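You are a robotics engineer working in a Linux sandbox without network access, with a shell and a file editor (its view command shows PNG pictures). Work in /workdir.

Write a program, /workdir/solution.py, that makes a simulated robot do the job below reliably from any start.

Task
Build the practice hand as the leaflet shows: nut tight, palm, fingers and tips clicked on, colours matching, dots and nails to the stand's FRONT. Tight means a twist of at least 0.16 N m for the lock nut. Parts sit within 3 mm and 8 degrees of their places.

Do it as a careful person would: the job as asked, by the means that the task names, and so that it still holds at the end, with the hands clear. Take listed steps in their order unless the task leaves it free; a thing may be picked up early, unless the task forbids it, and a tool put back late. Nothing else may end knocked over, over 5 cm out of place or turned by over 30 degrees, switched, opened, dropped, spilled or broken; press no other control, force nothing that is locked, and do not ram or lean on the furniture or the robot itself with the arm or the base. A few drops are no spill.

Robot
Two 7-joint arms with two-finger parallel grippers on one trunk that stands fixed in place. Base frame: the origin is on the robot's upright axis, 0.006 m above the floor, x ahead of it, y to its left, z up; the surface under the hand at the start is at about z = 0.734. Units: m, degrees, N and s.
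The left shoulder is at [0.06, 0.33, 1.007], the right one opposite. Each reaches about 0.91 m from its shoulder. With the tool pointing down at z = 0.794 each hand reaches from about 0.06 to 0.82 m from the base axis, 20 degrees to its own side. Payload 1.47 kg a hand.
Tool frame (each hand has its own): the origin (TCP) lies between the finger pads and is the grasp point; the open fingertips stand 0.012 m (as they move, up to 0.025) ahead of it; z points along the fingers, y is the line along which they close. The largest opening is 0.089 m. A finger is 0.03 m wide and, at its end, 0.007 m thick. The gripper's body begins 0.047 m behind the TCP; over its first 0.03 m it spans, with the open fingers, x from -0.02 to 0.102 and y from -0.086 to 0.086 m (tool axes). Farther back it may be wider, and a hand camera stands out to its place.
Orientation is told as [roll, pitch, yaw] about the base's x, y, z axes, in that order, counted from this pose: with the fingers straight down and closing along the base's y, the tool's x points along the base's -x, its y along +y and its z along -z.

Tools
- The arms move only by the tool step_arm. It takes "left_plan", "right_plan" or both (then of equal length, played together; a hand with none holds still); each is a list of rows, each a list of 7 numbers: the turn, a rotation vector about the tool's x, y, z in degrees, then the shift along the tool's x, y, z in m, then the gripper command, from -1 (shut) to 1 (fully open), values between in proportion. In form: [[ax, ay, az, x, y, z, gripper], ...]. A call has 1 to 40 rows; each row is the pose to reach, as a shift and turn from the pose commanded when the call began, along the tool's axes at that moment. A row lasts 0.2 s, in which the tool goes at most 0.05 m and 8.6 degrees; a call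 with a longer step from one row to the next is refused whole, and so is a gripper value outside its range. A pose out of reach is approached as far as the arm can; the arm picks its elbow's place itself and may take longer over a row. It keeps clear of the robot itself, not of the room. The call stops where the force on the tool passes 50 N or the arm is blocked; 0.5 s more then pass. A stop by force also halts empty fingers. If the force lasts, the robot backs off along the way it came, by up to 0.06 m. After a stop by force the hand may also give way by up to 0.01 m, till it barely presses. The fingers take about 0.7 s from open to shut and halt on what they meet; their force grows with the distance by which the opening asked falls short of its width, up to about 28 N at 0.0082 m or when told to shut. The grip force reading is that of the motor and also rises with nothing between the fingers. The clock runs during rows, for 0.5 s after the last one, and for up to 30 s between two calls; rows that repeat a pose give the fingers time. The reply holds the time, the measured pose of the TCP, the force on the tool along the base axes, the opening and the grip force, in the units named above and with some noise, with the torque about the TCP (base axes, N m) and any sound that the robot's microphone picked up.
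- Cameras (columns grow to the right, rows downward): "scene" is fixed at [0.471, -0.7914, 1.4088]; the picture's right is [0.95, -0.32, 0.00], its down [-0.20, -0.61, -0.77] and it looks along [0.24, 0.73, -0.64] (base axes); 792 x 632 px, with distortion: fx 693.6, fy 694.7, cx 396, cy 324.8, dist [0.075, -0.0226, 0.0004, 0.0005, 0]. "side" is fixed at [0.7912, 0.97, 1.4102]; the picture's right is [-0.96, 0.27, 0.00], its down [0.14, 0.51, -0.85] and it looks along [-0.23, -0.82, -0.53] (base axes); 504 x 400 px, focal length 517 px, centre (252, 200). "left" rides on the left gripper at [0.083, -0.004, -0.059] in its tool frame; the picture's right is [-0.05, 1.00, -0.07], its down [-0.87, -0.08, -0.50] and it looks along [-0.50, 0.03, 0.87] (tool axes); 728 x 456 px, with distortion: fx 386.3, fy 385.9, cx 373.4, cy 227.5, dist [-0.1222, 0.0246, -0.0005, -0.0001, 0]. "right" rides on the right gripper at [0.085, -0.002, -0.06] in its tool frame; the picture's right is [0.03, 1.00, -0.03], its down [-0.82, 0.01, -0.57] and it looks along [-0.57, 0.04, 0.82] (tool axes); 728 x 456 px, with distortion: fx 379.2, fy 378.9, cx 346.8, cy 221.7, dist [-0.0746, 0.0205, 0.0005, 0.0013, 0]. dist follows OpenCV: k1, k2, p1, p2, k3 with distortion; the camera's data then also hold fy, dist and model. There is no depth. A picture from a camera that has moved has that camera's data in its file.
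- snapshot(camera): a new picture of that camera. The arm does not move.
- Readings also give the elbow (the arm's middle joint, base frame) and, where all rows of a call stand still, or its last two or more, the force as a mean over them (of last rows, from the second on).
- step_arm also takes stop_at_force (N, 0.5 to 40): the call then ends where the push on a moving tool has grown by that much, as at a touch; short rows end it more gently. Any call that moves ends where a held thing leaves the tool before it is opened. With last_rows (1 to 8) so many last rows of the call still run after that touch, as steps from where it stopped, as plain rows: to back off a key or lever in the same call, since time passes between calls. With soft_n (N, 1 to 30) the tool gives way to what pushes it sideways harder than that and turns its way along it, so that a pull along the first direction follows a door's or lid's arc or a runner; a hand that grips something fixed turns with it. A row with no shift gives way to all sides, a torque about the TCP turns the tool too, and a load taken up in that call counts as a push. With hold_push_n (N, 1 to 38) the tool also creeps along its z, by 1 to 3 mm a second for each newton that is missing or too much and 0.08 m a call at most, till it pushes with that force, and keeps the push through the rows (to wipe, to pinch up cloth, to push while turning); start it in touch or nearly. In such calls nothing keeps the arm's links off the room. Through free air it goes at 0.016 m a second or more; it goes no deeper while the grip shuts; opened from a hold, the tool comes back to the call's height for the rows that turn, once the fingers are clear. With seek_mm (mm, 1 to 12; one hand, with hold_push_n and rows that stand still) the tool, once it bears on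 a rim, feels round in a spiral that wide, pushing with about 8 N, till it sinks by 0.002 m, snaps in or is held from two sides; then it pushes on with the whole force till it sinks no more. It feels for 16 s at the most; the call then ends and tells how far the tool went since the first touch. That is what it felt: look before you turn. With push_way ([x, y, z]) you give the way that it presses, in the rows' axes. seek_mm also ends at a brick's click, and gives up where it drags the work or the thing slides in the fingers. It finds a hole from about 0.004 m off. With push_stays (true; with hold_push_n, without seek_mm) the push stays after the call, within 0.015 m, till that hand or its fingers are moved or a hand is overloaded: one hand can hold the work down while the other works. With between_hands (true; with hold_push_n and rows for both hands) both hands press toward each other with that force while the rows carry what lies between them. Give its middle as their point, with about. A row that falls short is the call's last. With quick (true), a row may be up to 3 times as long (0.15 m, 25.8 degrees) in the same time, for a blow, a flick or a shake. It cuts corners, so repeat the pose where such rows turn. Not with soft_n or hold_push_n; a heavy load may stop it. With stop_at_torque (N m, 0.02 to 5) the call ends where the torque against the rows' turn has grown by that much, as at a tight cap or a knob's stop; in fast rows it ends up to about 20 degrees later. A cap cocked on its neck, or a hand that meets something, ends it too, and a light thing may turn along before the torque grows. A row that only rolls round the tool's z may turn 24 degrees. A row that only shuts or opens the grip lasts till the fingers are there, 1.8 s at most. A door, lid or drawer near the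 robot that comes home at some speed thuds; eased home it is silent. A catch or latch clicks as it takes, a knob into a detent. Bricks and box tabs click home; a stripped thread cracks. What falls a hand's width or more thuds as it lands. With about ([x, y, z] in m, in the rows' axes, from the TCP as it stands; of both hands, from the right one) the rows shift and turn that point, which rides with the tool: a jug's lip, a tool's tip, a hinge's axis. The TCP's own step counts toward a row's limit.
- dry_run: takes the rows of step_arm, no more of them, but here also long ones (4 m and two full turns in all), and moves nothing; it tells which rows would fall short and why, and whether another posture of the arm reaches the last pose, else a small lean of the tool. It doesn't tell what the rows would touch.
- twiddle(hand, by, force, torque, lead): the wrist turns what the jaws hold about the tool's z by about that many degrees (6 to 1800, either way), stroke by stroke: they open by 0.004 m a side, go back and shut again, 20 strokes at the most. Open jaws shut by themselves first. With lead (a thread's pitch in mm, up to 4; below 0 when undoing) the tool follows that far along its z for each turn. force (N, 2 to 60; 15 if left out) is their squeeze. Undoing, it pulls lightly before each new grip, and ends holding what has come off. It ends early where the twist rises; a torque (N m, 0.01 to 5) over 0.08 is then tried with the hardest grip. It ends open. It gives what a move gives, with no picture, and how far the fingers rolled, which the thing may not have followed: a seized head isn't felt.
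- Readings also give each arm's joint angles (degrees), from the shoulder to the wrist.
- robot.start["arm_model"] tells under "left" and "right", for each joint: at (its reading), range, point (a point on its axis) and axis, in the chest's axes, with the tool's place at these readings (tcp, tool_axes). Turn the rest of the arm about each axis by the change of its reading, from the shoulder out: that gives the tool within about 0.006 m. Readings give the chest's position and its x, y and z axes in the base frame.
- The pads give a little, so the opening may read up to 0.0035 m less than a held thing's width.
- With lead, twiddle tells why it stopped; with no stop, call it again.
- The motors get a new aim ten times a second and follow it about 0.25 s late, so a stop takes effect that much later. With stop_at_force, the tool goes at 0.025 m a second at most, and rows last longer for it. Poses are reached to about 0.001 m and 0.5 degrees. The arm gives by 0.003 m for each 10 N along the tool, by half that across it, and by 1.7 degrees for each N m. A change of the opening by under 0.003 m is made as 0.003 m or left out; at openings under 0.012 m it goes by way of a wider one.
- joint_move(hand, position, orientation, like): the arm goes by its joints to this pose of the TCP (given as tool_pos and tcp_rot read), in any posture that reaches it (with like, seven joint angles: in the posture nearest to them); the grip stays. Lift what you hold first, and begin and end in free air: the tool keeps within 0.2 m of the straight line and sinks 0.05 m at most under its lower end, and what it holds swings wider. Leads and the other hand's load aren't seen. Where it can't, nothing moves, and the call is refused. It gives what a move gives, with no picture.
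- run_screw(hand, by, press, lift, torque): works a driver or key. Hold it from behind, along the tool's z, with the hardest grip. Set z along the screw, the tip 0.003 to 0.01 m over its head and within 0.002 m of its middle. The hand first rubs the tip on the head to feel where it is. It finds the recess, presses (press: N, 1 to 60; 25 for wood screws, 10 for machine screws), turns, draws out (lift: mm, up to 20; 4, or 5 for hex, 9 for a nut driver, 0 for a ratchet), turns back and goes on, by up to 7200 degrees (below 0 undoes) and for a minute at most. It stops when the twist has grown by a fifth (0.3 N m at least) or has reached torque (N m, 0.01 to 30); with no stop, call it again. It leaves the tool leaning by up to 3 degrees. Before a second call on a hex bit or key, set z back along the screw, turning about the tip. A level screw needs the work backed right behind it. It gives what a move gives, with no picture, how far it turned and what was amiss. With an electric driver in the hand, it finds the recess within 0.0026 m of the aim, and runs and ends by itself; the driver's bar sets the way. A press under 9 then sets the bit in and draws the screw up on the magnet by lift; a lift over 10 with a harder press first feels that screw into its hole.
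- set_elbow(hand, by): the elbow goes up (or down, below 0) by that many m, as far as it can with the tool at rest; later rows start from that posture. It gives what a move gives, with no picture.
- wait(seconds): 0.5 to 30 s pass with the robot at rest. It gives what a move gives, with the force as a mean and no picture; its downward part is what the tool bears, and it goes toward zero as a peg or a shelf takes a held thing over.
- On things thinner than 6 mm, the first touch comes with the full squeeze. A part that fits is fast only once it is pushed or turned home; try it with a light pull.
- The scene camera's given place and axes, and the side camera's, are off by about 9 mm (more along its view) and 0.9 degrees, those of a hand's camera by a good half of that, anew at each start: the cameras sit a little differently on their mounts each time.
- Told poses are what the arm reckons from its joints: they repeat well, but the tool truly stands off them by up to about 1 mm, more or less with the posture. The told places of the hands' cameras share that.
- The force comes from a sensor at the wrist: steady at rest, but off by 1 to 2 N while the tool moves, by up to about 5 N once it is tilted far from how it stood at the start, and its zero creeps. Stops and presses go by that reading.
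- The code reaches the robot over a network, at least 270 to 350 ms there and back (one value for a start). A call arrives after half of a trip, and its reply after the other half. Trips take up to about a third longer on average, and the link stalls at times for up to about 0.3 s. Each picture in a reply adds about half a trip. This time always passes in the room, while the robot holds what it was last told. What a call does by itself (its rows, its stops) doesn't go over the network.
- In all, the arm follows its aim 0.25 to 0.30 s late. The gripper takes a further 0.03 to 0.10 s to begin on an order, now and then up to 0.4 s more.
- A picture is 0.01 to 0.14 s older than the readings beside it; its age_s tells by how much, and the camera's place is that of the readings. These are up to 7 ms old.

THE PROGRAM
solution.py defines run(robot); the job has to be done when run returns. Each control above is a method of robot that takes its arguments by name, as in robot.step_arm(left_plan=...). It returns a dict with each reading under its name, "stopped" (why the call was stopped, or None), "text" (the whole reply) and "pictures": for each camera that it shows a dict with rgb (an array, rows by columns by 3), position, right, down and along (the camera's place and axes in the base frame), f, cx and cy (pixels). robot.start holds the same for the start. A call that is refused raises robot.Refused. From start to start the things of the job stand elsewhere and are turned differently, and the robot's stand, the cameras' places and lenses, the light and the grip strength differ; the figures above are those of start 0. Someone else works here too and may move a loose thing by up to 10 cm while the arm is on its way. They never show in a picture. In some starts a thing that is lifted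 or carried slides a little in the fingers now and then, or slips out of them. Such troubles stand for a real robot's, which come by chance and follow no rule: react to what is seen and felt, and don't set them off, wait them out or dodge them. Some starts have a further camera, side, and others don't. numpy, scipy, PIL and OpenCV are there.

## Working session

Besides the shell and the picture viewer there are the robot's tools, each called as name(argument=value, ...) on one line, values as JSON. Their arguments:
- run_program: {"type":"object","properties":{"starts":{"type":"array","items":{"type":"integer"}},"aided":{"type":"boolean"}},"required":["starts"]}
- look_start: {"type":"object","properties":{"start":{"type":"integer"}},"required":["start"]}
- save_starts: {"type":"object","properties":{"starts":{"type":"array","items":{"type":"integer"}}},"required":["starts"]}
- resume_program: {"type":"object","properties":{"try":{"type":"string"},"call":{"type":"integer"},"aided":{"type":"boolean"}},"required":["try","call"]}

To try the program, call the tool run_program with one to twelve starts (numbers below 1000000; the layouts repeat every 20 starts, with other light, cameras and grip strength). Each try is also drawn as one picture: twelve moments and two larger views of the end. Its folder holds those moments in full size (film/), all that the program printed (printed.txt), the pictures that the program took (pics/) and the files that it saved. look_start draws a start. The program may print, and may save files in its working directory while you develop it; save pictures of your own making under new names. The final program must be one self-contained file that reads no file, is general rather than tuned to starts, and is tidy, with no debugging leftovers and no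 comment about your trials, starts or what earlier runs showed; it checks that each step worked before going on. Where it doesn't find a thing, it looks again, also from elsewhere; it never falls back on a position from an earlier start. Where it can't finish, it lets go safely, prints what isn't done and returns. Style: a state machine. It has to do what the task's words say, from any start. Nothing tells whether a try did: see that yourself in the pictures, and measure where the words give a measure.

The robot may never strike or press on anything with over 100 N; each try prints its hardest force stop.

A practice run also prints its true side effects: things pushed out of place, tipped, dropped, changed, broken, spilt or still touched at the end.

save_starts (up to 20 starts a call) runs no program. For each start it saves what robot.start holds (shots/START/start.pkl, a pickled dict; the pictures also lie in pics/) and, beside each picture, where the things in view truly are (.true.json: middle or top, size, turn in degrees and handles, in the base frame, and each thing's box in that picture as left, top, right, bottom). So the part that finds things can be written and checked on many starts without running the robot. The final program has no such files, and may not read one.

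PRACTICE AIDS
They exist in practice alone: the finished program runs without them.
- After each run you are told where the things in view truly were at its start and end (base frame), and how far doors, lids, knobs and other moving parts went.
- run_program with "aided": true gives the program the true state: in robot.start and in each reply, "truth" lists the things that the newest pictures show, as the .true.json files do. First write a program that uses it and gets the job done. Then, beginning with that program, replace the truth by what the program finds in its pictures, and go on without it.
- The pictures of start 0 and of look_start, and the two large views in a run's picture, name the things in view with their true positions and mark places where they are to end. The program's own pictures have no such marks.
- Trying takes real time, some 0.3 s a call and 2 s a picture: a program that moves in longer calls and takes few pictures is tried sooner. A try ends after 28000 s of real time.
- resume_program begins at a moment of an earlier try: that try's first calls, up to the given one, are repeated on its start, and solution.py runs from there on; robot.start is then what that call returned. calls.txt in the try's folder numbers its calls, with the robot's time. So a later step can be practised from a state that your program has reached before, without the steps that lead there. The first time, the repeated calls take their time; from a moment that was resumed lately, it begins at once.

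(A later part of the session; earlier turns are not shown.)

View /workdir/v/leaf.png

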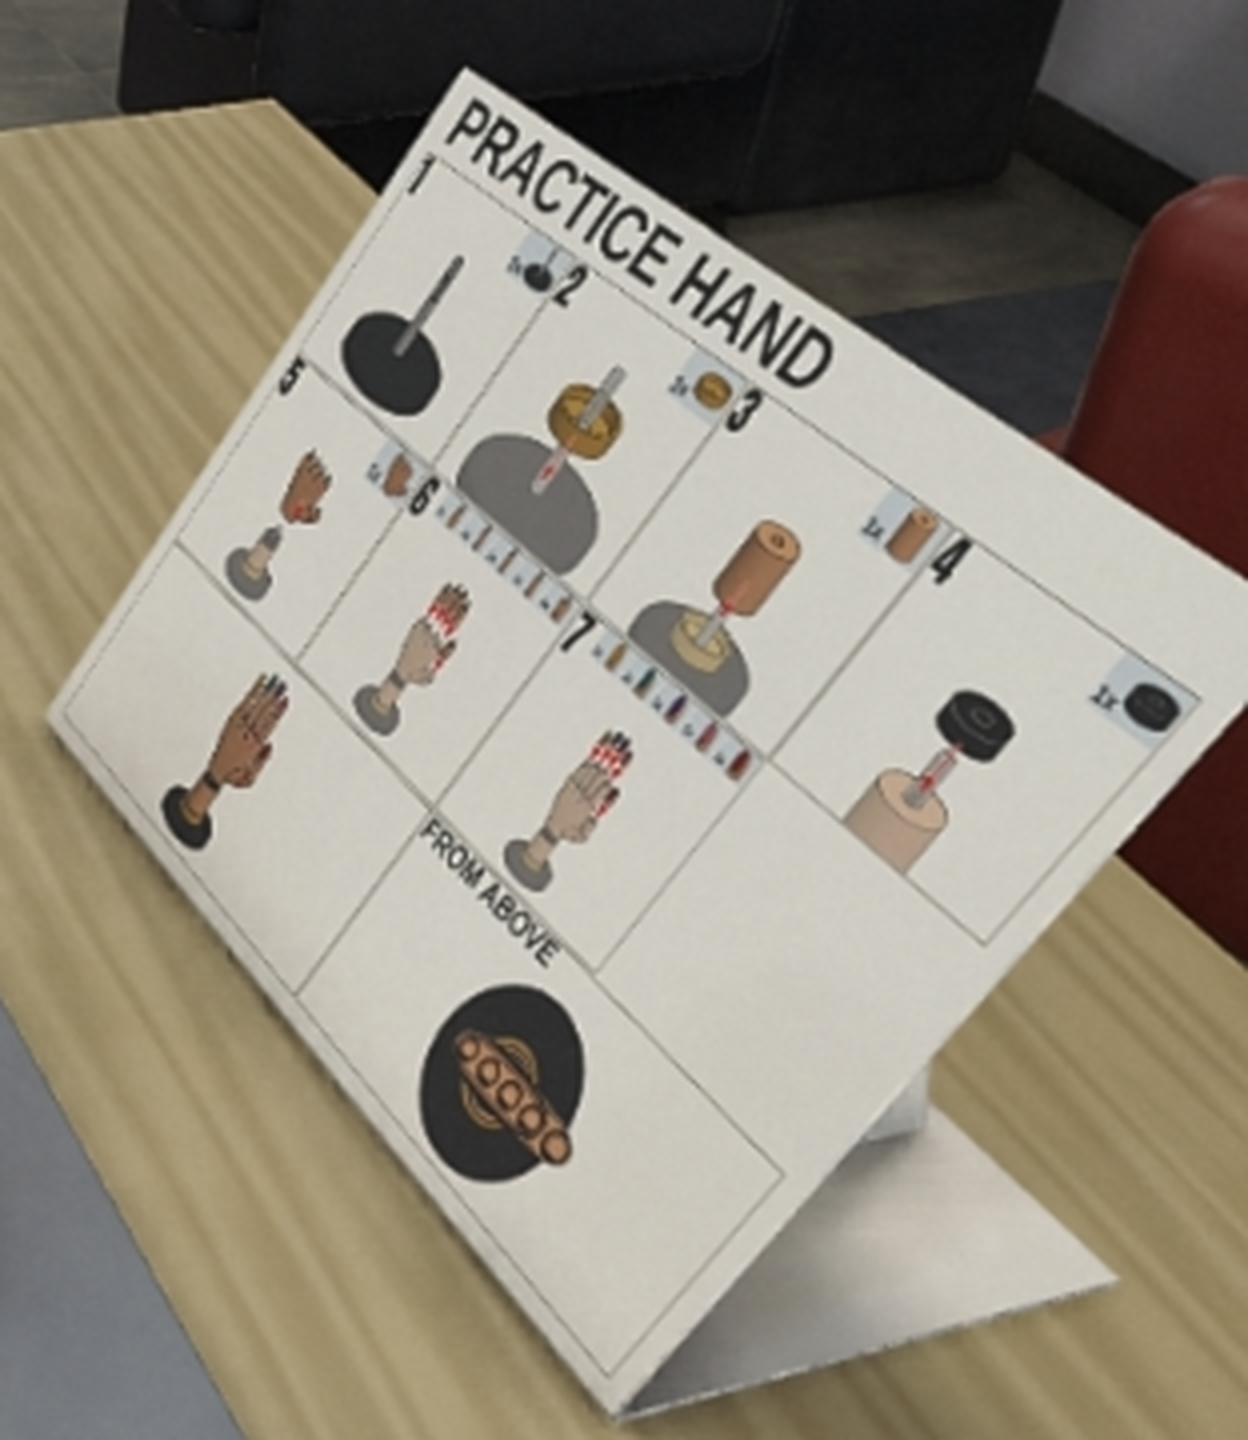

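View /workdir/v/sc0.jpg

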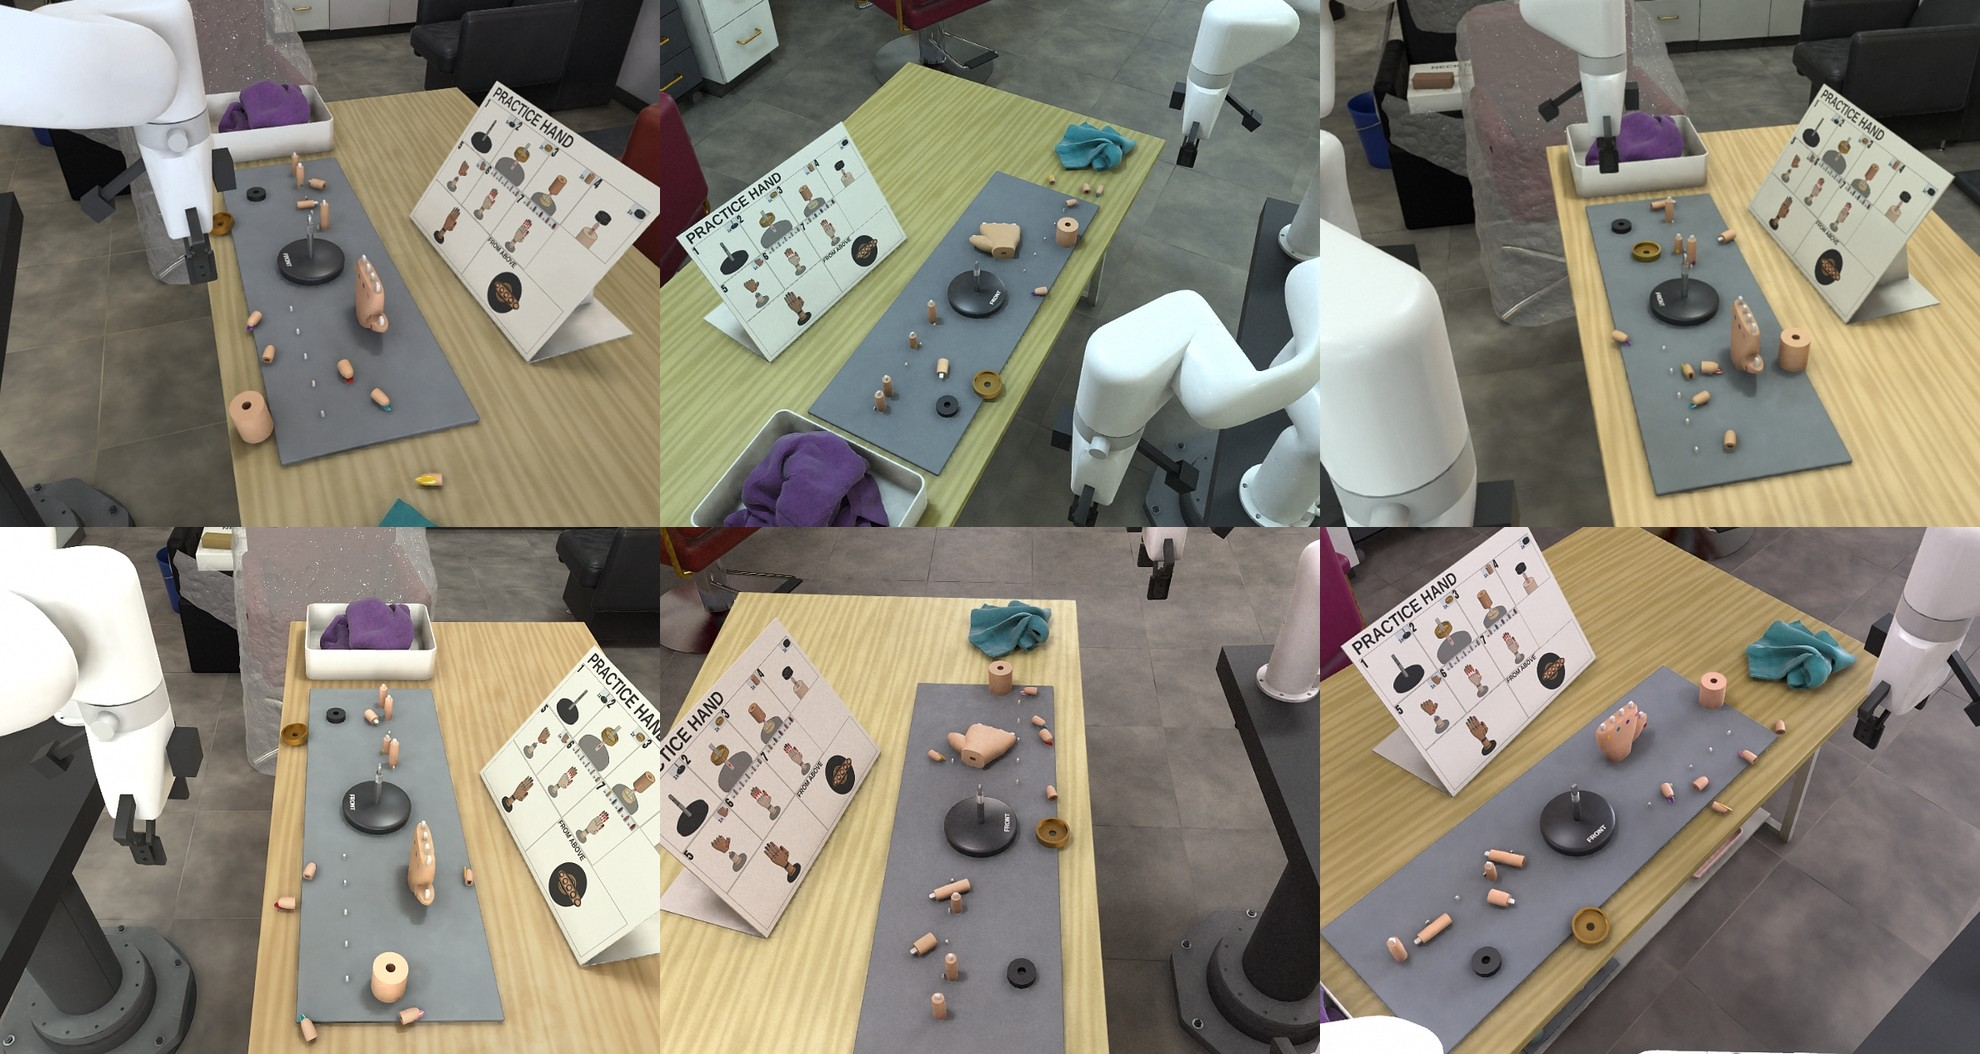

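View /workdir/v/sc1.jpg

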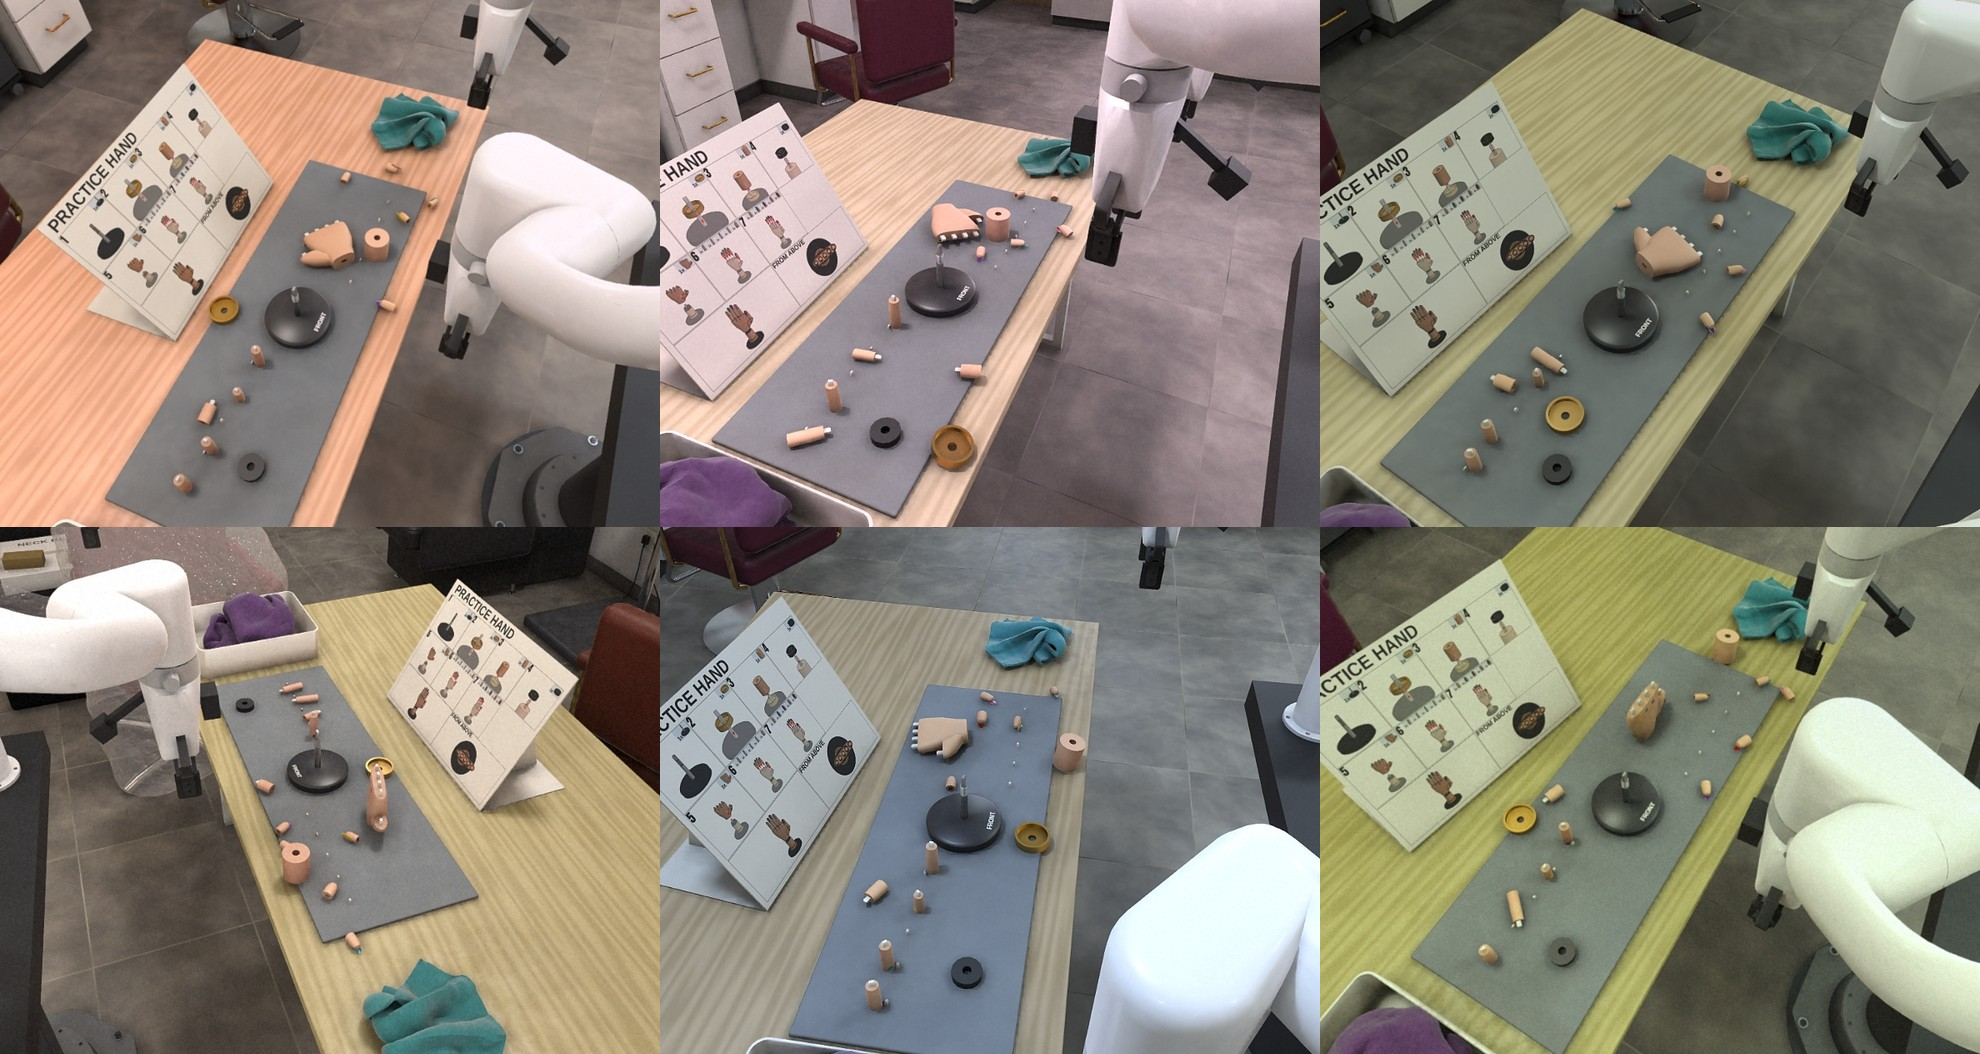

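View /workdir/v/sc2.jpg

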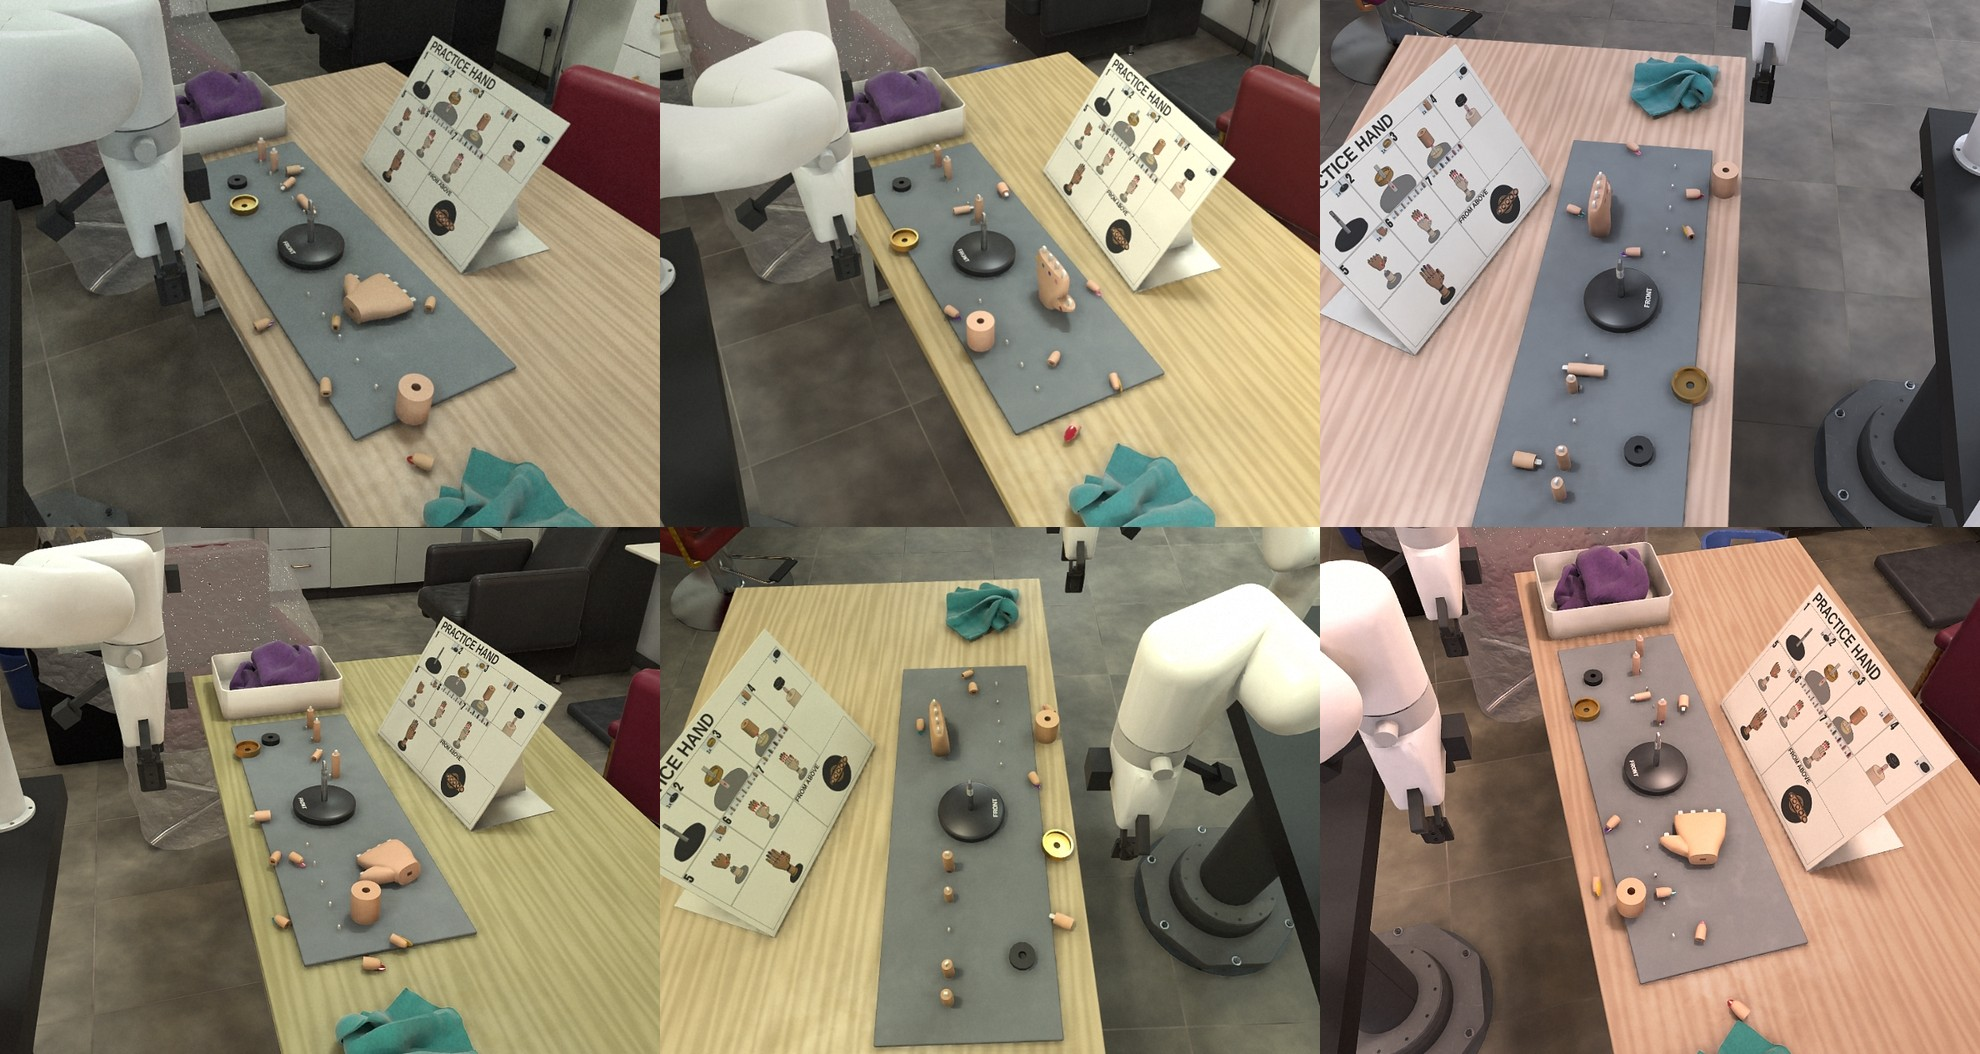

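```bash
cd /workdir && cat > /tmp/a.py <<'E'
import pickle,json,glob
import numpy as np
A={}
for s in range(20):
    T={}
    for f in glob.glob(f'shots/{s}/pics/*.true.json'):
        for t in json.load(open(f))['things']: T[t['name']]=t
    A[s]=T
names=sorted({n for T in A.values() for n in T})
print(names)
for n in ['practice palm','wrist collar','wrist sleeve','lock nut','practice hand stand']:
    print(n)
    for s in range(20):
        t=A[s].get(n)
        if t: print('  ',s,t['centre'],t['yaw'],t['tilt'],end=';')
    print()
for n in names:
    if 'finger' in n or 'thumb' in n:
        C=np.array([A[s][n]['centre'] for s in range(20) if n in A[s]])
        print(n,[A[s][n]['tilt'] for s in range(20) if n in A[s]],C.min(0),C.max(0), {tuple(A[s][n]['size']) for s in range(20) if n in A[s]})
E
python3 /tmp/a.py
```

```text
['guest towel', 'lock nut', 'pink nail fingertip', 'practice hand board', 'practice hand stand', 'practice index finger', 'practice little finger', 'practice middle finger', 'practice palm', 'practice ring finger', 'practice thumb', 'purple nail fingertip', 'red nail fingertip', 'staff t-shirt', 'teal nail fingertip', 'wash tub', 'wrist collar', 'wrist sleeve', 'yellow nail fingertip']
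practice palm
   0 [0.743, -0.163, 0.793] -94.0 0;   1 [0.726, -0.055, 0.773] 26.0 95;   2 [0.75, 0.026, 0.798] -85.0 0;   3 [0.765, -0.107, 0.793] -86.0 0;   4 [0.704, -0.14, 0.772] -27.0 96;   5 [0.766, -0.038, 0.802] -85.0 0;   6 [0.741, -0.081, 0.756] 51.0 95;   7 [0.79, -0.147, 0.769] -131.0 91;   8 [0.713, -0.032, 0.773] -12.0 95;   9 [0.773, -0.011, 0.8] -102.0 0;   10 [0.766, -0.149, 0.76] 100.0 95;   11 [0.745, -0.114, 0.794] -93.0 0;   12 [0.73, -0.087, 0.767] 102.0 90;   13 [0.75, -0.036, 0.797] -88.0 0;   14 [0.763, -0.012, 0.795] -85.0 0;   15 [0.739, -0.015, 0.77] -158.0 96;   16 [0.804, -0.033, 0.795] -80.0 0;   17 [0.737, -0.012, 0.762] 170.0 91;   18 [0.763, -0.08, 0.809] -83.0 0;   19 [0.754, -0.04, 0.773] 72.0 95;
wrist collar
   0 [0.56, 0.197, 0.746] -127.0 11;   1 [0.605, 0.308, 0.762] -22.0 0;   2 [0.623, 0.362, 0.754] -85.0 0;   3 [0.523, 0.268, 0.745] -135.0 9;   4 [0.582, 0.078, 0.764] 89.0 0;   5 [0.535, 0.234, 0.755] -74.0 11;   6 [0.859, 0.123, 0.748] 63.0 0;   7 [0.555, 0.314, 0.755] -12.0 10;   8 [0.628, 0.309, 0.764] -75.0 0;   9 [0.825, 0.133, 0.756] -3.0 0;   10 [0.574, 0.066, 0.75] -43.0 0;   11 [0.846, 0.173, 0.75] 61.0 0;   12 [0.605, 0.253, 0.757] -102.0 0;   13 [0.553, 0.237, 0.753] -178.0 0;   14 [0.554, 0.291, 0.751] 134.0 0;   15 [0.56, 0.447, 0.763] 165.0 0;   16 [0.58, 0.204, 0.747] 162.0 10;   17 [0.587, 0.327, 0.752] -48.0 0;   18 [0.811, 0.365, 0.765] 11.0 0;   19 [0.579, 0.282, 0.764] -71.0 0;
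wrist sleeve
   0 [0.517, -0.298, 0.764] 105.0 10;   1 [0.578, -0.123, 0.781] -1.0 0;   2 [0.827, 0.026, 0.773] 8.0 0;   3 [0.712, -0.279, 0.768] -12.0 0;   4 [0.657, -0.312, 0.783] -139.0 0;   5 [0.741, -0.242, 0.777] -115.0 0;   6 [0.647, -0.113, 0.767] 70.0 0;   7 [0.711, -0.167, 0.778] -32.0 0;   8 [0.725, -0.216, 0.783] -177.0 0;   9 [0.601, -0.093, 0.775] 42.0 0;   10 [0.529, -0.137, 0.765] -139.0 10;   11 [0.685, -0.352, 0.764] 135.0 11;   12 [0.69, -0.309, 0.776] 3.0 0;   13 [0.592, -0.065, 0.772] 110.0 0;   14 [0.557, -0.143, 0.762] 9.0 0;   15 [0.676, -0.118, 0.782] 32.0 0;   16 [0.586, -0.057, 0.762] -124.0 0;   17 [0.607, -0.118, 0.771] -77.0 0;   18 [0.681, -0.159, 0.784] -143.0 0;   19 [0.676, -0.161, 0.783] 119.0 0;
lock nut
   0 [0.652, 0.278, 0.748] 5.0 0;   1 [0.657, 0.379, 0.761] -134.0 0;   2 [0.581, 0.464, 0.753] 24.0 0;   3 [0.603, 0.334, 0.748] 132.0 0;   4 [0.647, 0.334, 0.763] 98.0 0;   5 [0.593, 0.38, 0.757] 112.0 0;   6 [0.676, 0.351, 0.747] 75.0 0;   7 [0.645, 0.337, 0.758] -28.0 0;   8 [0.58, 0.377, 0.763] 125.0 0;   9 [0.602, 0.425, 0.755] -85.0 0;   10 [0.637, 0.325, 0.749] 75.0 0;   11 [0.661, 0.335, 0.749] 103.0 0;   12 [0.615, 0.344, 0.756] 32.0 0;   13 [0.605, 0.42, 0.752] -136.0 0;   14 [0.609, 0.408, 0.75] -57.0 0;   15 [0.617, 0.482, 0.762] -23.0 0;   16 [0.648, 0.402, 0.75] 12.0 0;   17 [0.614, 0.421, 0.751] 70.0 0;   18 [0.627, 0.345, 0.764] -19.0 0;   19 [0.625, 0.408, 0.763] 57.0 0;
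practice hand stand
   2 [0.674, 0.194, 0.801] -85.0 0;   6 [0.724, 0.083, 0.795] -89.0 0;   11 [0.696, 0.063, 0.797] -93.0 0;   13 [0.683, 0.135, 0.8] -88.0 0;   14 [0.689, 0.157, 0.798] -85.0 0;   15 [0.678, 0.192, 0.81] -88.0 0;   16 [0.734, 0.138, 0.798] -88.0 0;   17 [0.701, 0.151, 0.799] -86.0 0;
pink nail fingertip [87, 87, 87, 87, 87, 86, 87, 87, 87, 87, 87, 73, 86, 87, 87, 87, 87, 87, 86, 87] [ 0.531 -0.371  0.744] [0.836 0.035 0.766] {(0.017, 0.016, 0.033)}
practice index finger [0, 0, 90, 0, 0, 0, 0, 90, 0, 90, 0, 0, 0, 0, 0, 0, 0, 0, 90, 90] [0.674 0.341 0.756] [0.771 0.54  0.785] {(0.018, 0.017, 0.055)}
practice little finger [90, 0, 0, 0, 0, 0, 0, 90, 0, 90, 0, 0, 90, 90, 0, 90, 0, 90, 0, 0] [0.686 0.203 0.749] [0.776 0.389 0.779] {(0.016, 0.015, 0.043)}
practice middle finger [0, 0, 0, 0, 90, 90, 0, 0, 90, 0, 0, 0, 90, 0, 90, 0, 0, 0, 0, 0] [0.705 0.12  0.753] [0.77  0.321 0.79 ] {(0.019, 0.017, 0.064)}
practice ring finger [0, 0, 0, 0, 0, 90, 0, 0, 0, 90, 0, 90, 0, 0, 0, 0, 0, 0, 0, 0] [0.683 0.286 0.751] [0.773 0.484 0.787] {(0.018, 0.017, 0.058)}
practice thumb [89, 89, 89, 89, 89, 89, 89, 89, 89, 89, 89, 89, 89, 89, 89, 89, 89, 89, 89, 89] [0.549 0.108 0.746] [0.821 0.453 0.768] {(0.021, 0.02, 0.039)}
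purple nail fingertip [87, 87, 86, 87, 87, 87, 68, 87, 87, 87, 87, 87, 87, 87, 87, 87, 87, 87, 87, 87] [ 0.547 -0.105  0.746] [0.725 0.107 0.766] {(0.017, 0.017, 0.033)}
red nail fingertip [87, 87, 87, 87, 87, 87, 99, 71, 87, 87, 87, 87, 87, 105, 87, 87, 87, 87, 87, 73] [ 0.553 -0.382  0.742] [0.753 0.018 0.767] {(0.019, 0.019, 0.033)}
teal nail fingertip [87, 87, 87, 68, 87, 87, 101, 87, 87, 87, 69, 87, 87, 87, 87, 87, 87, 87, 87, 87] [ 0.54  -0.347  0.741] [ 0.846 -0.023  0.766] {(0.016, 0.016, 0.033)}
yellow nail fingertip [98, 97, 94, 94, 94, 98, 94, 94, 77, 94, 94, 94, 94, 94, 94, 94, 94, 98, 94, 98] [ 0.554 -0.444  0.741] [0.843 0.02  0.765] {(0.015, 0.015, 0.033)}
```

```bash
mkdir -p /workdir/dev && cd /workdir/dev && cat > base0.py <<'E'
import time, pickle, json
import numpy as np, cv2
from scipy.spatial.transform import Rotation as Rot
R0=np.diag([-1.,1.,-1.])
def rpy2R(r): return Rot.from_euler('xyz',r,degrees=True).as_matrix()@R0
def R2rpy(R): return Rot.from_matrix(R@R0).as_euler('xyz',degrees=True)
def unit(v): v=np.asarray(v,float); return v/np.linalg.norm(v)
def rv(v): return Rot.from_rotvec(v,degrees=True).as_matrix()
class Bot:
    def __init__(s,robot):
        s.r=robot; s.last=robot.start; s.g={'left':1.,'right':1.}; s.log=[]
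    def pose(s,h): return np.array(s.last[h+'_tool_pos']),rpy2R(s.last[h+'_tcp_rot'])
    def call(s,name,**k):
        t=time.time()
        r=getattr(s.r,name)(**k)
        if 'left_tool_pos' in r: s.last=r
        s.dt=time.time()-t
        return r
    def move(s,h,p,R=None,g=None,v=0.04,w=8.,hold=0,**k):
        p0,Rc=s.pose(h)
        if R is None: R=Rc
        if g is not None: s.g[h]=g
        d=Rc.T@(np.asarray(p)-p0); a=Rot.from_matrix(Rc.T@R).as_rotvec(degrees=True)
        n=max(1,int(np.ceil(max(np.linalg.norm(d)/v,np.linalg.norm(a)/w))))
        n=min(n,40-hold)
        rows=[[*map(float,a*i/n),*map(float,d*i/n),s.g[h]] for i in range(1,n+1)]
        rows+= [rows[-1]]*hold
        return s.call('step_arm',**{h+'_plan':rows},**k)
    def snap(s,c,tag=''):
        r=s.call('snapshot',camera=c)
        p=dict(r['pictures'][c]); p['cam']=c; p['tag']=tag
        p['read']={k:v for k,v in s.last.items() if k not in('pictures','text')}
        p['truth']=r.get('truth')
        s.log.append(p)
        return p
    def save(s): pickle.dump(s.log,open('log.pkl','wb'))
CAMP=np.array([0.084,-0.003,-0.06]); CAMA=unit([-0.54,0,0.84])
def look(target,dist,az,el):
    # camera looks along heading az, el degrees below the horizon
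    R=rv([0,0,az])@rv([0,-(57.3-el),0])@R0
    c=np.asarray(target)-dist*(R@CAMA)
    return c-R@CAMP,R
E
cat > ex1.py <<'E'
def run(robot):
    b=Bot(robot)
    print([a for a in dir(robot) if not a.startswith('_')])
    print(robot.start.keys())
    print(robot.start.get('truth'))
    r=b.move('right',*look([0.66,-0.2,0.75],0.3,0,75))
    print(b.dt,r.keys(),r['text'],list(r.get('pictures',{})))
    b.snap('right'); print(b.dt)
    r=b.call('snapshot',camera='scene'); print(r.keys(),r['text'])
    for tg,d,az,el in [([0.743,-0.163,0.80],0.22,0,40),([0.743,-0.163,0.83],0.18,0,60),([0.565,-0.14,0.75],0.16,0,65),([0.68,-0.29,0.75],0.16,0,65),([0.71,-0.44,0.745],0.16,0,65),([0.66,-0.2,0.75],0.35,0,60),([0.69,0.0,0.82],0.2,0,45),([0.69,0.0,0.85],0.16,0,70),([1.0,0.0,0.88],0.3,0,35),([1.0,-0.1,0.92],0.2,0,35),([1.0,0.08,0.92],0.2,0,35),([0.95,0.08,0.85],0.2,0,35),([0.66,-0.3,0.75],0.35,0,60)]:
        p,R=look(tg,d,az,el)
        r=b.move('right',p,R); print(p.round(3),r['right_tool_pos'],r['right_tcp_rot'],r['right_joint angles'],r['stopped'],round(b.dt,2),r['time_s'])
        b.snap('right')
    for tg,d,az,el in [([0.7,0.3,0.75],0.35,0,60),([0.75,0.3,0.77],0.19,0,50),([0.75,0.18,0.77],0.19,0,50),([0.6,0.24,0.75],0.18,0,65),([0.7,0.4,0.75],0.35,0,60)]:
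        p,R=look(tg,d,az,el)
        r=b.move('left',p,R); print(p.round(3),r['left_tool_pos'],r['left_tcp_rot'],r['left_joint angles'],r['stopped'],round(b.dt,2),r['time_s'])
        b.snap('left')
    r=b.call('dry_run',left_plan=[[0,0,0,-0.6,0,0,1]]); print(r)
    b.save()
E
cat base0.py ex1.py > ../solution.py
```

```text
(no output)
```

run_program(starts=[0], aided=true)

```text
start 0: the program ran to its end; ended at 50 s after 40 calls; force stops 0; side effects: none; picture: runs/002_start0/film.png
truly, at the start (base frame, m): wrist collar middle [0.56, 0.197, 0.746], turned -127.0 degrees; wrist sleeve middle [0.517, -0.298, 0.764], turned 105.0 degrees; lock nut middle [0.652, 0.278, 0.748], turned 5.0 degrees; practice palm middle [0.743, -0.163, 0.793], turned -94.0 degrees; practice thumb middle [0.787, 0.272, 0.752], turned -136.0 degrees; practice index finger middle [0.758, 0.341, 0.769], turned 104.0 degrees; practice middle finger middle [0.755, 0.12, 0.774], turned -98.0 degrees; practice ring finger middle [0.754, 0.286, 0.771], turned 0.0 degrees; practice little finger middle [0.746, 0.203, 0.749], turned 82.0 degrees; red nail fingertip middle [0.669, -0.256, 0.751], turned 2.0 degrees; pink nail fingertip middle [0.57, -0.179, 0.75], turned 153.0 degrees; purple nail fingertip middle [0.56, -0.105, 0.75], turned -41.0 degrees; teal nail fingertip middle [0.699, -0.319, 0.75], turned 20.0 degrees; yellow nail fingertip middle [0.71, -0.444, 0.741], turned 75.0 degrees; staff t-shirt middle [0.749, 0.561, 0.784], its own corners (two of the hem, then the upper outer ends) [[0.799, 0.657, 0.74], [0.778, 0.626, 0.739], [0.716, 0.66, 0.769], [0.731, 0.659, 0.742]], the middle of its top edge [0.724, 0.504, 0.816], 12% lying open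; wash tub middle [0.743, 0.558, 0.774], turned -4.0 degrees
truly, at the end (base frame, m): wrist collar middle [0.56, 0.197, 0.746], turned -127.0 degrees; wrist sleeve middle [0.517, -0.298, 0.764], turned 105.0 degrees; lock nut middle [0.652, 0.278, 0.748], turned 5.0 degrees; practice palm middle [0.743, -0.163, 0.793], turned -94.0 degrees; practice thumb middle [0.787, 0.272, 0.752], turned -136.0 degrees; practice index finger middle [0.758, 0.341, 0.769], turned 104.0 degrees; practice middle finger middle [0.755, 0.12, 0.774], turned -98.0 degrees; practice ring finger middle [0.754, 0.286, 0.771], turned 0.0 degrees; practice little finger middle [0.746, 0.203, 0.749], turned 82.0 degrees; red nail fingertip middle [0.669, -0.256, 0.751], turned 2.0 degrees; pink nail fingertip middle [0.57, -0.179, 0.75], turned 153.0 degrees; purple nail fingertip middle [0.56, -0.105, 0.75], turned -41.0 degrees; teal nail fingertip middle [0.699, -0.319, 0.75], turned 20.0 degrees; yellow nail fingertip middle [0.71, -0.444, 0.741], turned 75.0 degrees; staff t-shirt middle [0.749, 0.561, 0.784], its own corners (two of the hem, then the upper outer ends) [[0.799, 0.657, 0.74], [0.778, 0.626, 0.739], [0.716, 0.66, 0.769], [0.731, 0.659, 0.742]], the middle of its top edge [0.724, 0.504, 0.816], 12% lying open; wash tub middle [0.743, 0.558, 0.774], turned -4.0 degrees
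yaw': -127.0, 'tilt': 11, 'foot_top_z': [0.732, 0.76]}, {'name': 'wrist sleeve', 'centre': [0.517, -0.298, 0.764], 'size': [0.047, 0.045, 0.052], 'yaw': 105.0, 'tilt': 10, 'foot_top_z': [0.733, 0.794]}, {'name': 'lock nut', 'centre': [0.652, 0.278, 0.748], 'size': [0.042, 0.04, 0.012], 'yaw': 5.0, 'tilt': 0, 'foot_top_z': [0.742, 0.754]}, {'name': 'practice palm', 'centre': [0.743, -0.163, 0.793], 'size': [0.12, 0.036, 0.102], 'yaw': -94.0, 'tilt': 0, 'foot_top_z': [0.742, 0.844]}, {'name': 'practice thumb', 'centre': [0.787, 0.272, 0.752], 'size': [0.021, 0.02, 0.039], 'yaw': -136.0, 'tilt': 89, 'foot_top_z': [0.742, 0.762]}, {'name': 'practice index finger', 'centre': [0.758, 0.341, 0.769], 'size': [0.018, 0.017, 0.055], 'yaw': 104.0, 'tilt': 0, 'foot_top_z': [0.742, 0.797]}, {'name': 'practice middle finger', 'centre': [0.755, 0.12, 0.774], 'size': [0.019, 0.017, 0.064], 'yaw': -98.0, 'tilt': 0, 'foot_top_z': [0.742, 0.806]}, {'name': 'practice ring finger', 'centre': [0.754, 0.286, 0.771], 'size': [0.018, 0.017, 0.058], 'yaw': 0.0, 'tilt': 0, 'foot_top_z': [0.742, 0.8]}, {'name': 'practice little finger', 'centre': [0.746, 0.203, 0.749], 'size': [0.016, 0.015, 0.043], 'yaw': 82.0, 'tilt': 90, 'foot_top_z': [0.742, 0.757]}, {'name': 'red nail fingertip', 'centre': [0.669, -0.256, 0.751], 'size': [0.019, 0.019, 0.033], 'yaw': 2.0, 'tilt': 87, 'foot_top_z': [0.741, 0.761]}, {'name': 'pink nail fingertip', 'centre': [0.57, -0.179, 0.75], 'size': [0.017, 0.016, 0.033], 'yaw': 153.0, 'tilt': 87, 'foot_top_z': [0.741, 0.759]}, {'name': 'purple nail fingertip', 'centre': [0.56, -0.105, 0.75], 'size': [0.017, 0.017, 0.033], 'yaw': -41.0, 'tilt': 87, 'foot_top_z': [0.741, 0.759]}, {'name': 'teal nail fingertip', 'centre': [0.699, -0.319, 0.75], 'size': [0.016, 0.016, 0.033], 'yaw':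 20.0, 'tilt': 87, 'foot_top_z': [0.741, 0.759]}, {'name': 'yellow nail fingertip', 'centre': [0.71, -0.444, 0.741], 'size': [0.015, 0.015, 0.033], 'yaw': 75.0, 'tilt': 98, 'foot_top_z': [0.728, 0.753]}, {'name': 'staff t-shirt', 'centre': [0.749, 0.561, 0.784], 'corners': [[0.66, 0.648, 0.742], [0.628, 0.524, 0.748], [0.829, 0.468, 0.805], [0.858, 0.649, 0.753]], 'top_z': 0.878, 'own_corners': [[0.799, 0.657, 0.74], [0.778, 0.626, 0.739], [0.716, 0.66, 0.769], [0.731, 0.659, 0.742]], 'lies_open': 0.12, 'neck': [0.724, 0.504, 0.816]}, {'name': 'wash tub', 'centre': [0.743, 0.558, 0.774], 'size': [0.3, 0.23, 0.08], 'yaw': -4.0, 'tilt': 0, 'foot_top_z': [0.734, 0.814]}], 'pictures': {}}
```

```bash
cd /workdir; ls runs/002_start0 runs/002_start0/*/; cut -c1-900 runs/002_start0/printed.txt; head -20 runs/002_start0/calls.txt | cut -c1-250
```

```text
runs/002_start0:
calls.txt
film
film.png
log.pkl
pics
printed.txt
solution.py

runs/002_start0/film/:
00_0s.png
01_2s.png
02_9s.png
03_9s.png
04_17s.png
05_23s.png
06_28s.png
07_34s.png
08_41s.png
09_41s.png
10_46s.png
11_50s.png

runs/002_start0/pics/:
000_left.json
000_left.png
000_right.json
000_right.png
000_scene.json
000_scene.png
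000_side.json
000_side.png
002_right.json
002_right.png
003_scene.json
003_scene.png
005_right.json
005_right.png
007_right.json
007_right.png
010_right.json
010_right.png
012_right.json
012_right.png
014_right.json
014_right.png
017_right.json
017_right.png
019_right.json
019_right.png
022_right.json
022_right.png
024_right.json
024_right.png
026_right.json
026_right.png
029_right.json
029_right.png
031_right.json
031_right.png
034_right.json
034_right.png
036_left.json
036_left.png
039_left.json
039_left.png
041_left.json
041_left.png
044_left.json
044_left.png
046_left.json
046_left.png
['Refused', 'start']
dict_keys(['stopped', 'text', 'time_s', 'left_tool_pos', 'left_tcp_rot', 'left_ft_force', 'left_torque', 'left_gripper_width', 'left_grip_force', 'left_joint angles', 'left_elbow', 'right_tool_pos', 'right_tcp_rot', 'right_ft_force', 'right_torque', 'right_gripper_width', 'right_grip_force', 'right_joint angles', 'right_elbow', 'chest position', 'chest axes', 'truth', 'pictures', 'arm_model'])
[{'name': 'wrist collar', 'centre': [0.56, 0.197, 0.746], 'size': [0.056, 0.054, 0.014], 'yaw': -127.0, 'tilt': 11, 'foot_top_z': [0.732, 0.76]}, {'name': 'wrist sleeve', 'centre': [0.517, -0.298, 0.764], 'size': [0.047, 0.045, 0.052], 'yaw': 105.0, 'tilt': 10, 'foot_top_z': [0.733, 0.794]}, {'name': 'lock nut', 'centre': [0.652, 0.278, 0.748], 'size': [0.042, 0.04, 0.012], 'yaw': 5.0, 'tilt': 0, 'foot_top_z': [0.742, 0.754]}, {'name': 'practice palm', 'centre': [0.743, -0.163, 0.793], 'size': [0.12, 0.036, 0.102], 'yaw': -94.0, 'tilt': 0, 'foot_top_z': [0.742, 0.844]}, {'name': 'practice thumb', 'centre': [0.787, 0.272, 0.752], 'size': [0.021, 0.02, 0.039], 'yaw': -136.0, 'tilt': 89, 'foot_top_z': [0.742, 0.762]}, {'name': 'practice index finger', 'centre': [0.758, 0.341, 0.769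], 'size': [0.018, 0.017, 0.055], 'yaw': 104.0, 'tilt': 0, 'foot_top_z': [0.742, 0.797]}, {'name': 'practice mi
0.9585573673248291 dict_keys(['stopped', 'text', 'time_s', 'left_tool_pos', 'left_tcp_rot', 'left_ft_force', 'left_torque', 'left_gripper_width', 'left_grip_force', 'left_joint angles', 'left_elbow', 'right_tool_pos', 'right_tcp_rot', 'right_ft_force', 'right_torque', 'right_gripper_width', 'right_grip_force', 'right_joint angles', 'right_elbow', "right joints allow a turn about the tool's z of", 'chest position', 'chest axes', 'truth', 'pictures']) time_s: 1.6
left_tool_pos: [0.4697, 0.6444, 0.9885]
left_tcp_rot: [0.0, -0.1, 0.0]
left_ft_force: [0.1, 0.2, 0.3]
left_torque: [0.01, 0.0, 0.02]
left_gripper_width: 0.0888
left_grip_force: 0.2
left_joint angles: [-23.6, 8.3, -14.9, 103.6, 2.3, 68.2, 140.8]
left_elbow: [0.1391, 0.379, 1.2902]
right_tool_pos: [0.6443, -0.1968, 0.9586]
right_tcp_rot: [0.3, 17.7, -0.1]
right_ft_force: [0.5, -0.3, 0.2]
right_torque: [0.03, 0.06, -0.03]
right_gripper_width: 0.0888
right_grip_force: 0.5
right_joint angles: [170.1, -57.5, -123.6, 44.4, -36.4, 109.0, -152.4]
right_elbow: [0.3261, -0.3319, 1.1399]
right joints allow a turn about the tool's z of: [330.0, -20.0]
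chest position: [0.0002, 0.0001, 1.0071]
chest axes: [[1.0, 0.0001, 0.0], [-0.0001, 1.0, -0.0001], [0.0, 0.0001, 1.0]] []
0.7118740081787109
dict_keys(['stopped', 'text', 'taken', 'truth', 'pictures']) taken
[ 0.672 -0.16   0.909] [0.6715, -0.1598, 0.9072] [-0.2, -17.3, 0.4] [148.8, -40.4, -119.1, 97.5, -52.6, 53.3, -132.4] None 1.21 4.5
[ 0.734 -0.16   0.922] [0.7294, -0.1602, 0.9208] [-0.2, 1.2, 0.1] [175.9, -65.3, -119.9, 38.4, -51.6, 93.7, -151.6] None 1.14 6.6
[ 0.572 -0.137  0.824] [0.5723, -0.1363, 0.8244] [0.0, 7.0, -0.2] [148.2, -54.8, -111.2, 97.6, -49.2, 72.7, -129.6] None 1.19 8.9
[ 0.687 -0.287  0.824] [0.6881, -0.2872, 0.823] [0.4, 8.1, 0.2] [150.0, -65.0, -116.8, 67.8, -52.0, 84.4, -152.9] None 1.21 11.3
[ 0.717 -0.437  0.819] [0.717, -0.4364, 0.8193] [-0.1, 7.9, -0.3] [147.9, -70.2, -120.8, 49.8, -53.6, 89.2, -170.4] None 1.1 13.4
[ 0.566 -0.197  0.989] [0.5653, -0.1975, 0.9887] [-0.1, 2.6, 0.2] [131.4, -39.0, -96.0, 96.5, -37.7, 83.2, -139.6] None 2.04 17.2
[0.643 0.003 0.921] [0.6439, 0.0017, 0.9207] [-0.1, -12.4, -0.1] [172.4, -52.0, -116.3, 76.9, -57.0, 71.8, -121.7] None 1.66 20.5
[0.704 0.003 0.923] [0.658, 0.0029, 0.921] [0.1, -6.1, -0.2] [175.3, -72.3, -91.3, 60.5, -78.9, 94.2, -123.7] None 1.13 23.0
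[0.855 0.003 1.028] [0.6579, 0.0032, 0.921] [0.1, -6.1, -0.1] [175.3, -72.2, -91.3, 60.5, -78.9, 94.2, -123.7] None 0.98 25.3
[ 0.937 -0.097  1.011] [0.6633, -0.0009, 0.9224] [-0.1, -6.6, -0.2] [175.3, -72.1, -91.5, 60.0, -79.2, 94.0, -124.3] None 0.77 26.9
[0.937 0.083 1.011] [0.6643, -0.0011, 0.9221] [-0.1, -6.5, -0.2] [175.5, -72.1, -91.6, 59.5, -79.2, 94.0, -124.6] None 0.67 28.4
[0.887 0.083 0.941] [0.6654, -0.0012, 0.9222] [-0.1, -6.6, -0.2] [175.6, -72.2, -91.6, 59.2, -79.2, 94.0, -124.7] None 0.67 29.9
[ 0.566 -0.297  0.989] [0.5654, -0.2955, 0.9874] [0.4, 2.5, -0.2] [122.2, -71.0, -71.2, 97.3, -65.8, 106.6, -133.6] None 1.84 33.5
[0.606 0.303 0.989] [0.6055, 0.3036, 0.9894] [-0.1, 2.5, -0.1] [31.7, 18.9, -34.5, 92.2, 11.0, 74.9, 175.2] None 1.98 37.6
[0.719 0.303 0.867] [0.7191, 0.3016, 0.866] [-0.2, -7.1, 0.1] [23.5, 40.8, -28.8, 82.5, 22.5, 55.1, 170.0] None 1.72 40.6
[0.719 0.183 0.867] [0.7183, 0.1851, 0.866] [0.2, -7.3, 0.2] [41.5, 49.0, -43.5, 76.3, 34.5, 60.6, 175.4] None 1.43 43.3
[0.599 0.243 0.842] [0.5998, 0.2414, 0.843] [0.0, 7.6, -0.3] [46.3, 37.1, -46.2, 97.7, 29.2, 66.2, 169.8] None 1.45 46.2
[0.606 0.403 0.989] [0.6056, 0.4036, 0.9895] [0.1, 2.7, 0.2] [36.1, 26.0, -54.9, 90.2, 20.7, 77.7, 158.8] None 1.32 48.8
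{'stopped': None, 'text': 'left hand would fall short: row 1 (row 1: the arm is stretched; short by 0.478 m and 0.0 degrees; no clear posture reaches the last pose from here)', 'left hand would fall short': 'row 1 (row 1: the arm is stretched; short by 0.478 m and 0.0 degrees; no clear posture reaches the last pose from here)', 'truth': [{'name': 'wrist collar', 'centre': [0.56, 0.197, 0.746], 'size': [0.056, 0.054, 0.014], 'yaw': -127.0, 'tilt': 11, 'foot_top_z': [0.732, 0.76]}, {'name': 'wrist sleeve', 'centre': [0.517, -0.298, 0.764], 'size': [0.047, 0.045, 0.052], 'yaw': 105.0, 'tilt': 10, 'foot_top_z': [0.733, 0.794]}, {'name': 'lock nut', 'centre': [0.652, 0.278, 0.748], 'size': [0.042, 0.04, 0.012], 'yaw': 5.0, 'tilt': 0, 'foot_top_z': [0.742, 0.754]}, {'name': 'practice palm', 'centre': [0.743, -0.163, 0.793], 'size': [0.12, 0.036, 0.102], 'yaw': -94.0, 'tilt': 0, 'foot_top_z': [
1 1.6 s step_arm
2 1.9 s snapshot
3 2.3 s snapshot
4 4.5 s step_arm
5 4.8 s snapshot
6 6.6 s step_arm
7 6.9 s snapshot
8 8.9 s step_arm
9 9.2 s snapshot
10 11.3 s step_arm
11 11.6 s snapshot
12 13.4 s step_arm
13 13.7 s snapshot
14 17.2 s step_arm
15 17.5 s snapshot
16 20.5 s step_arm
17 20.8 s snapshot
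18 23.0 s step_arm
19 23.3 s snapshot
20 25.3 s step_arm
```

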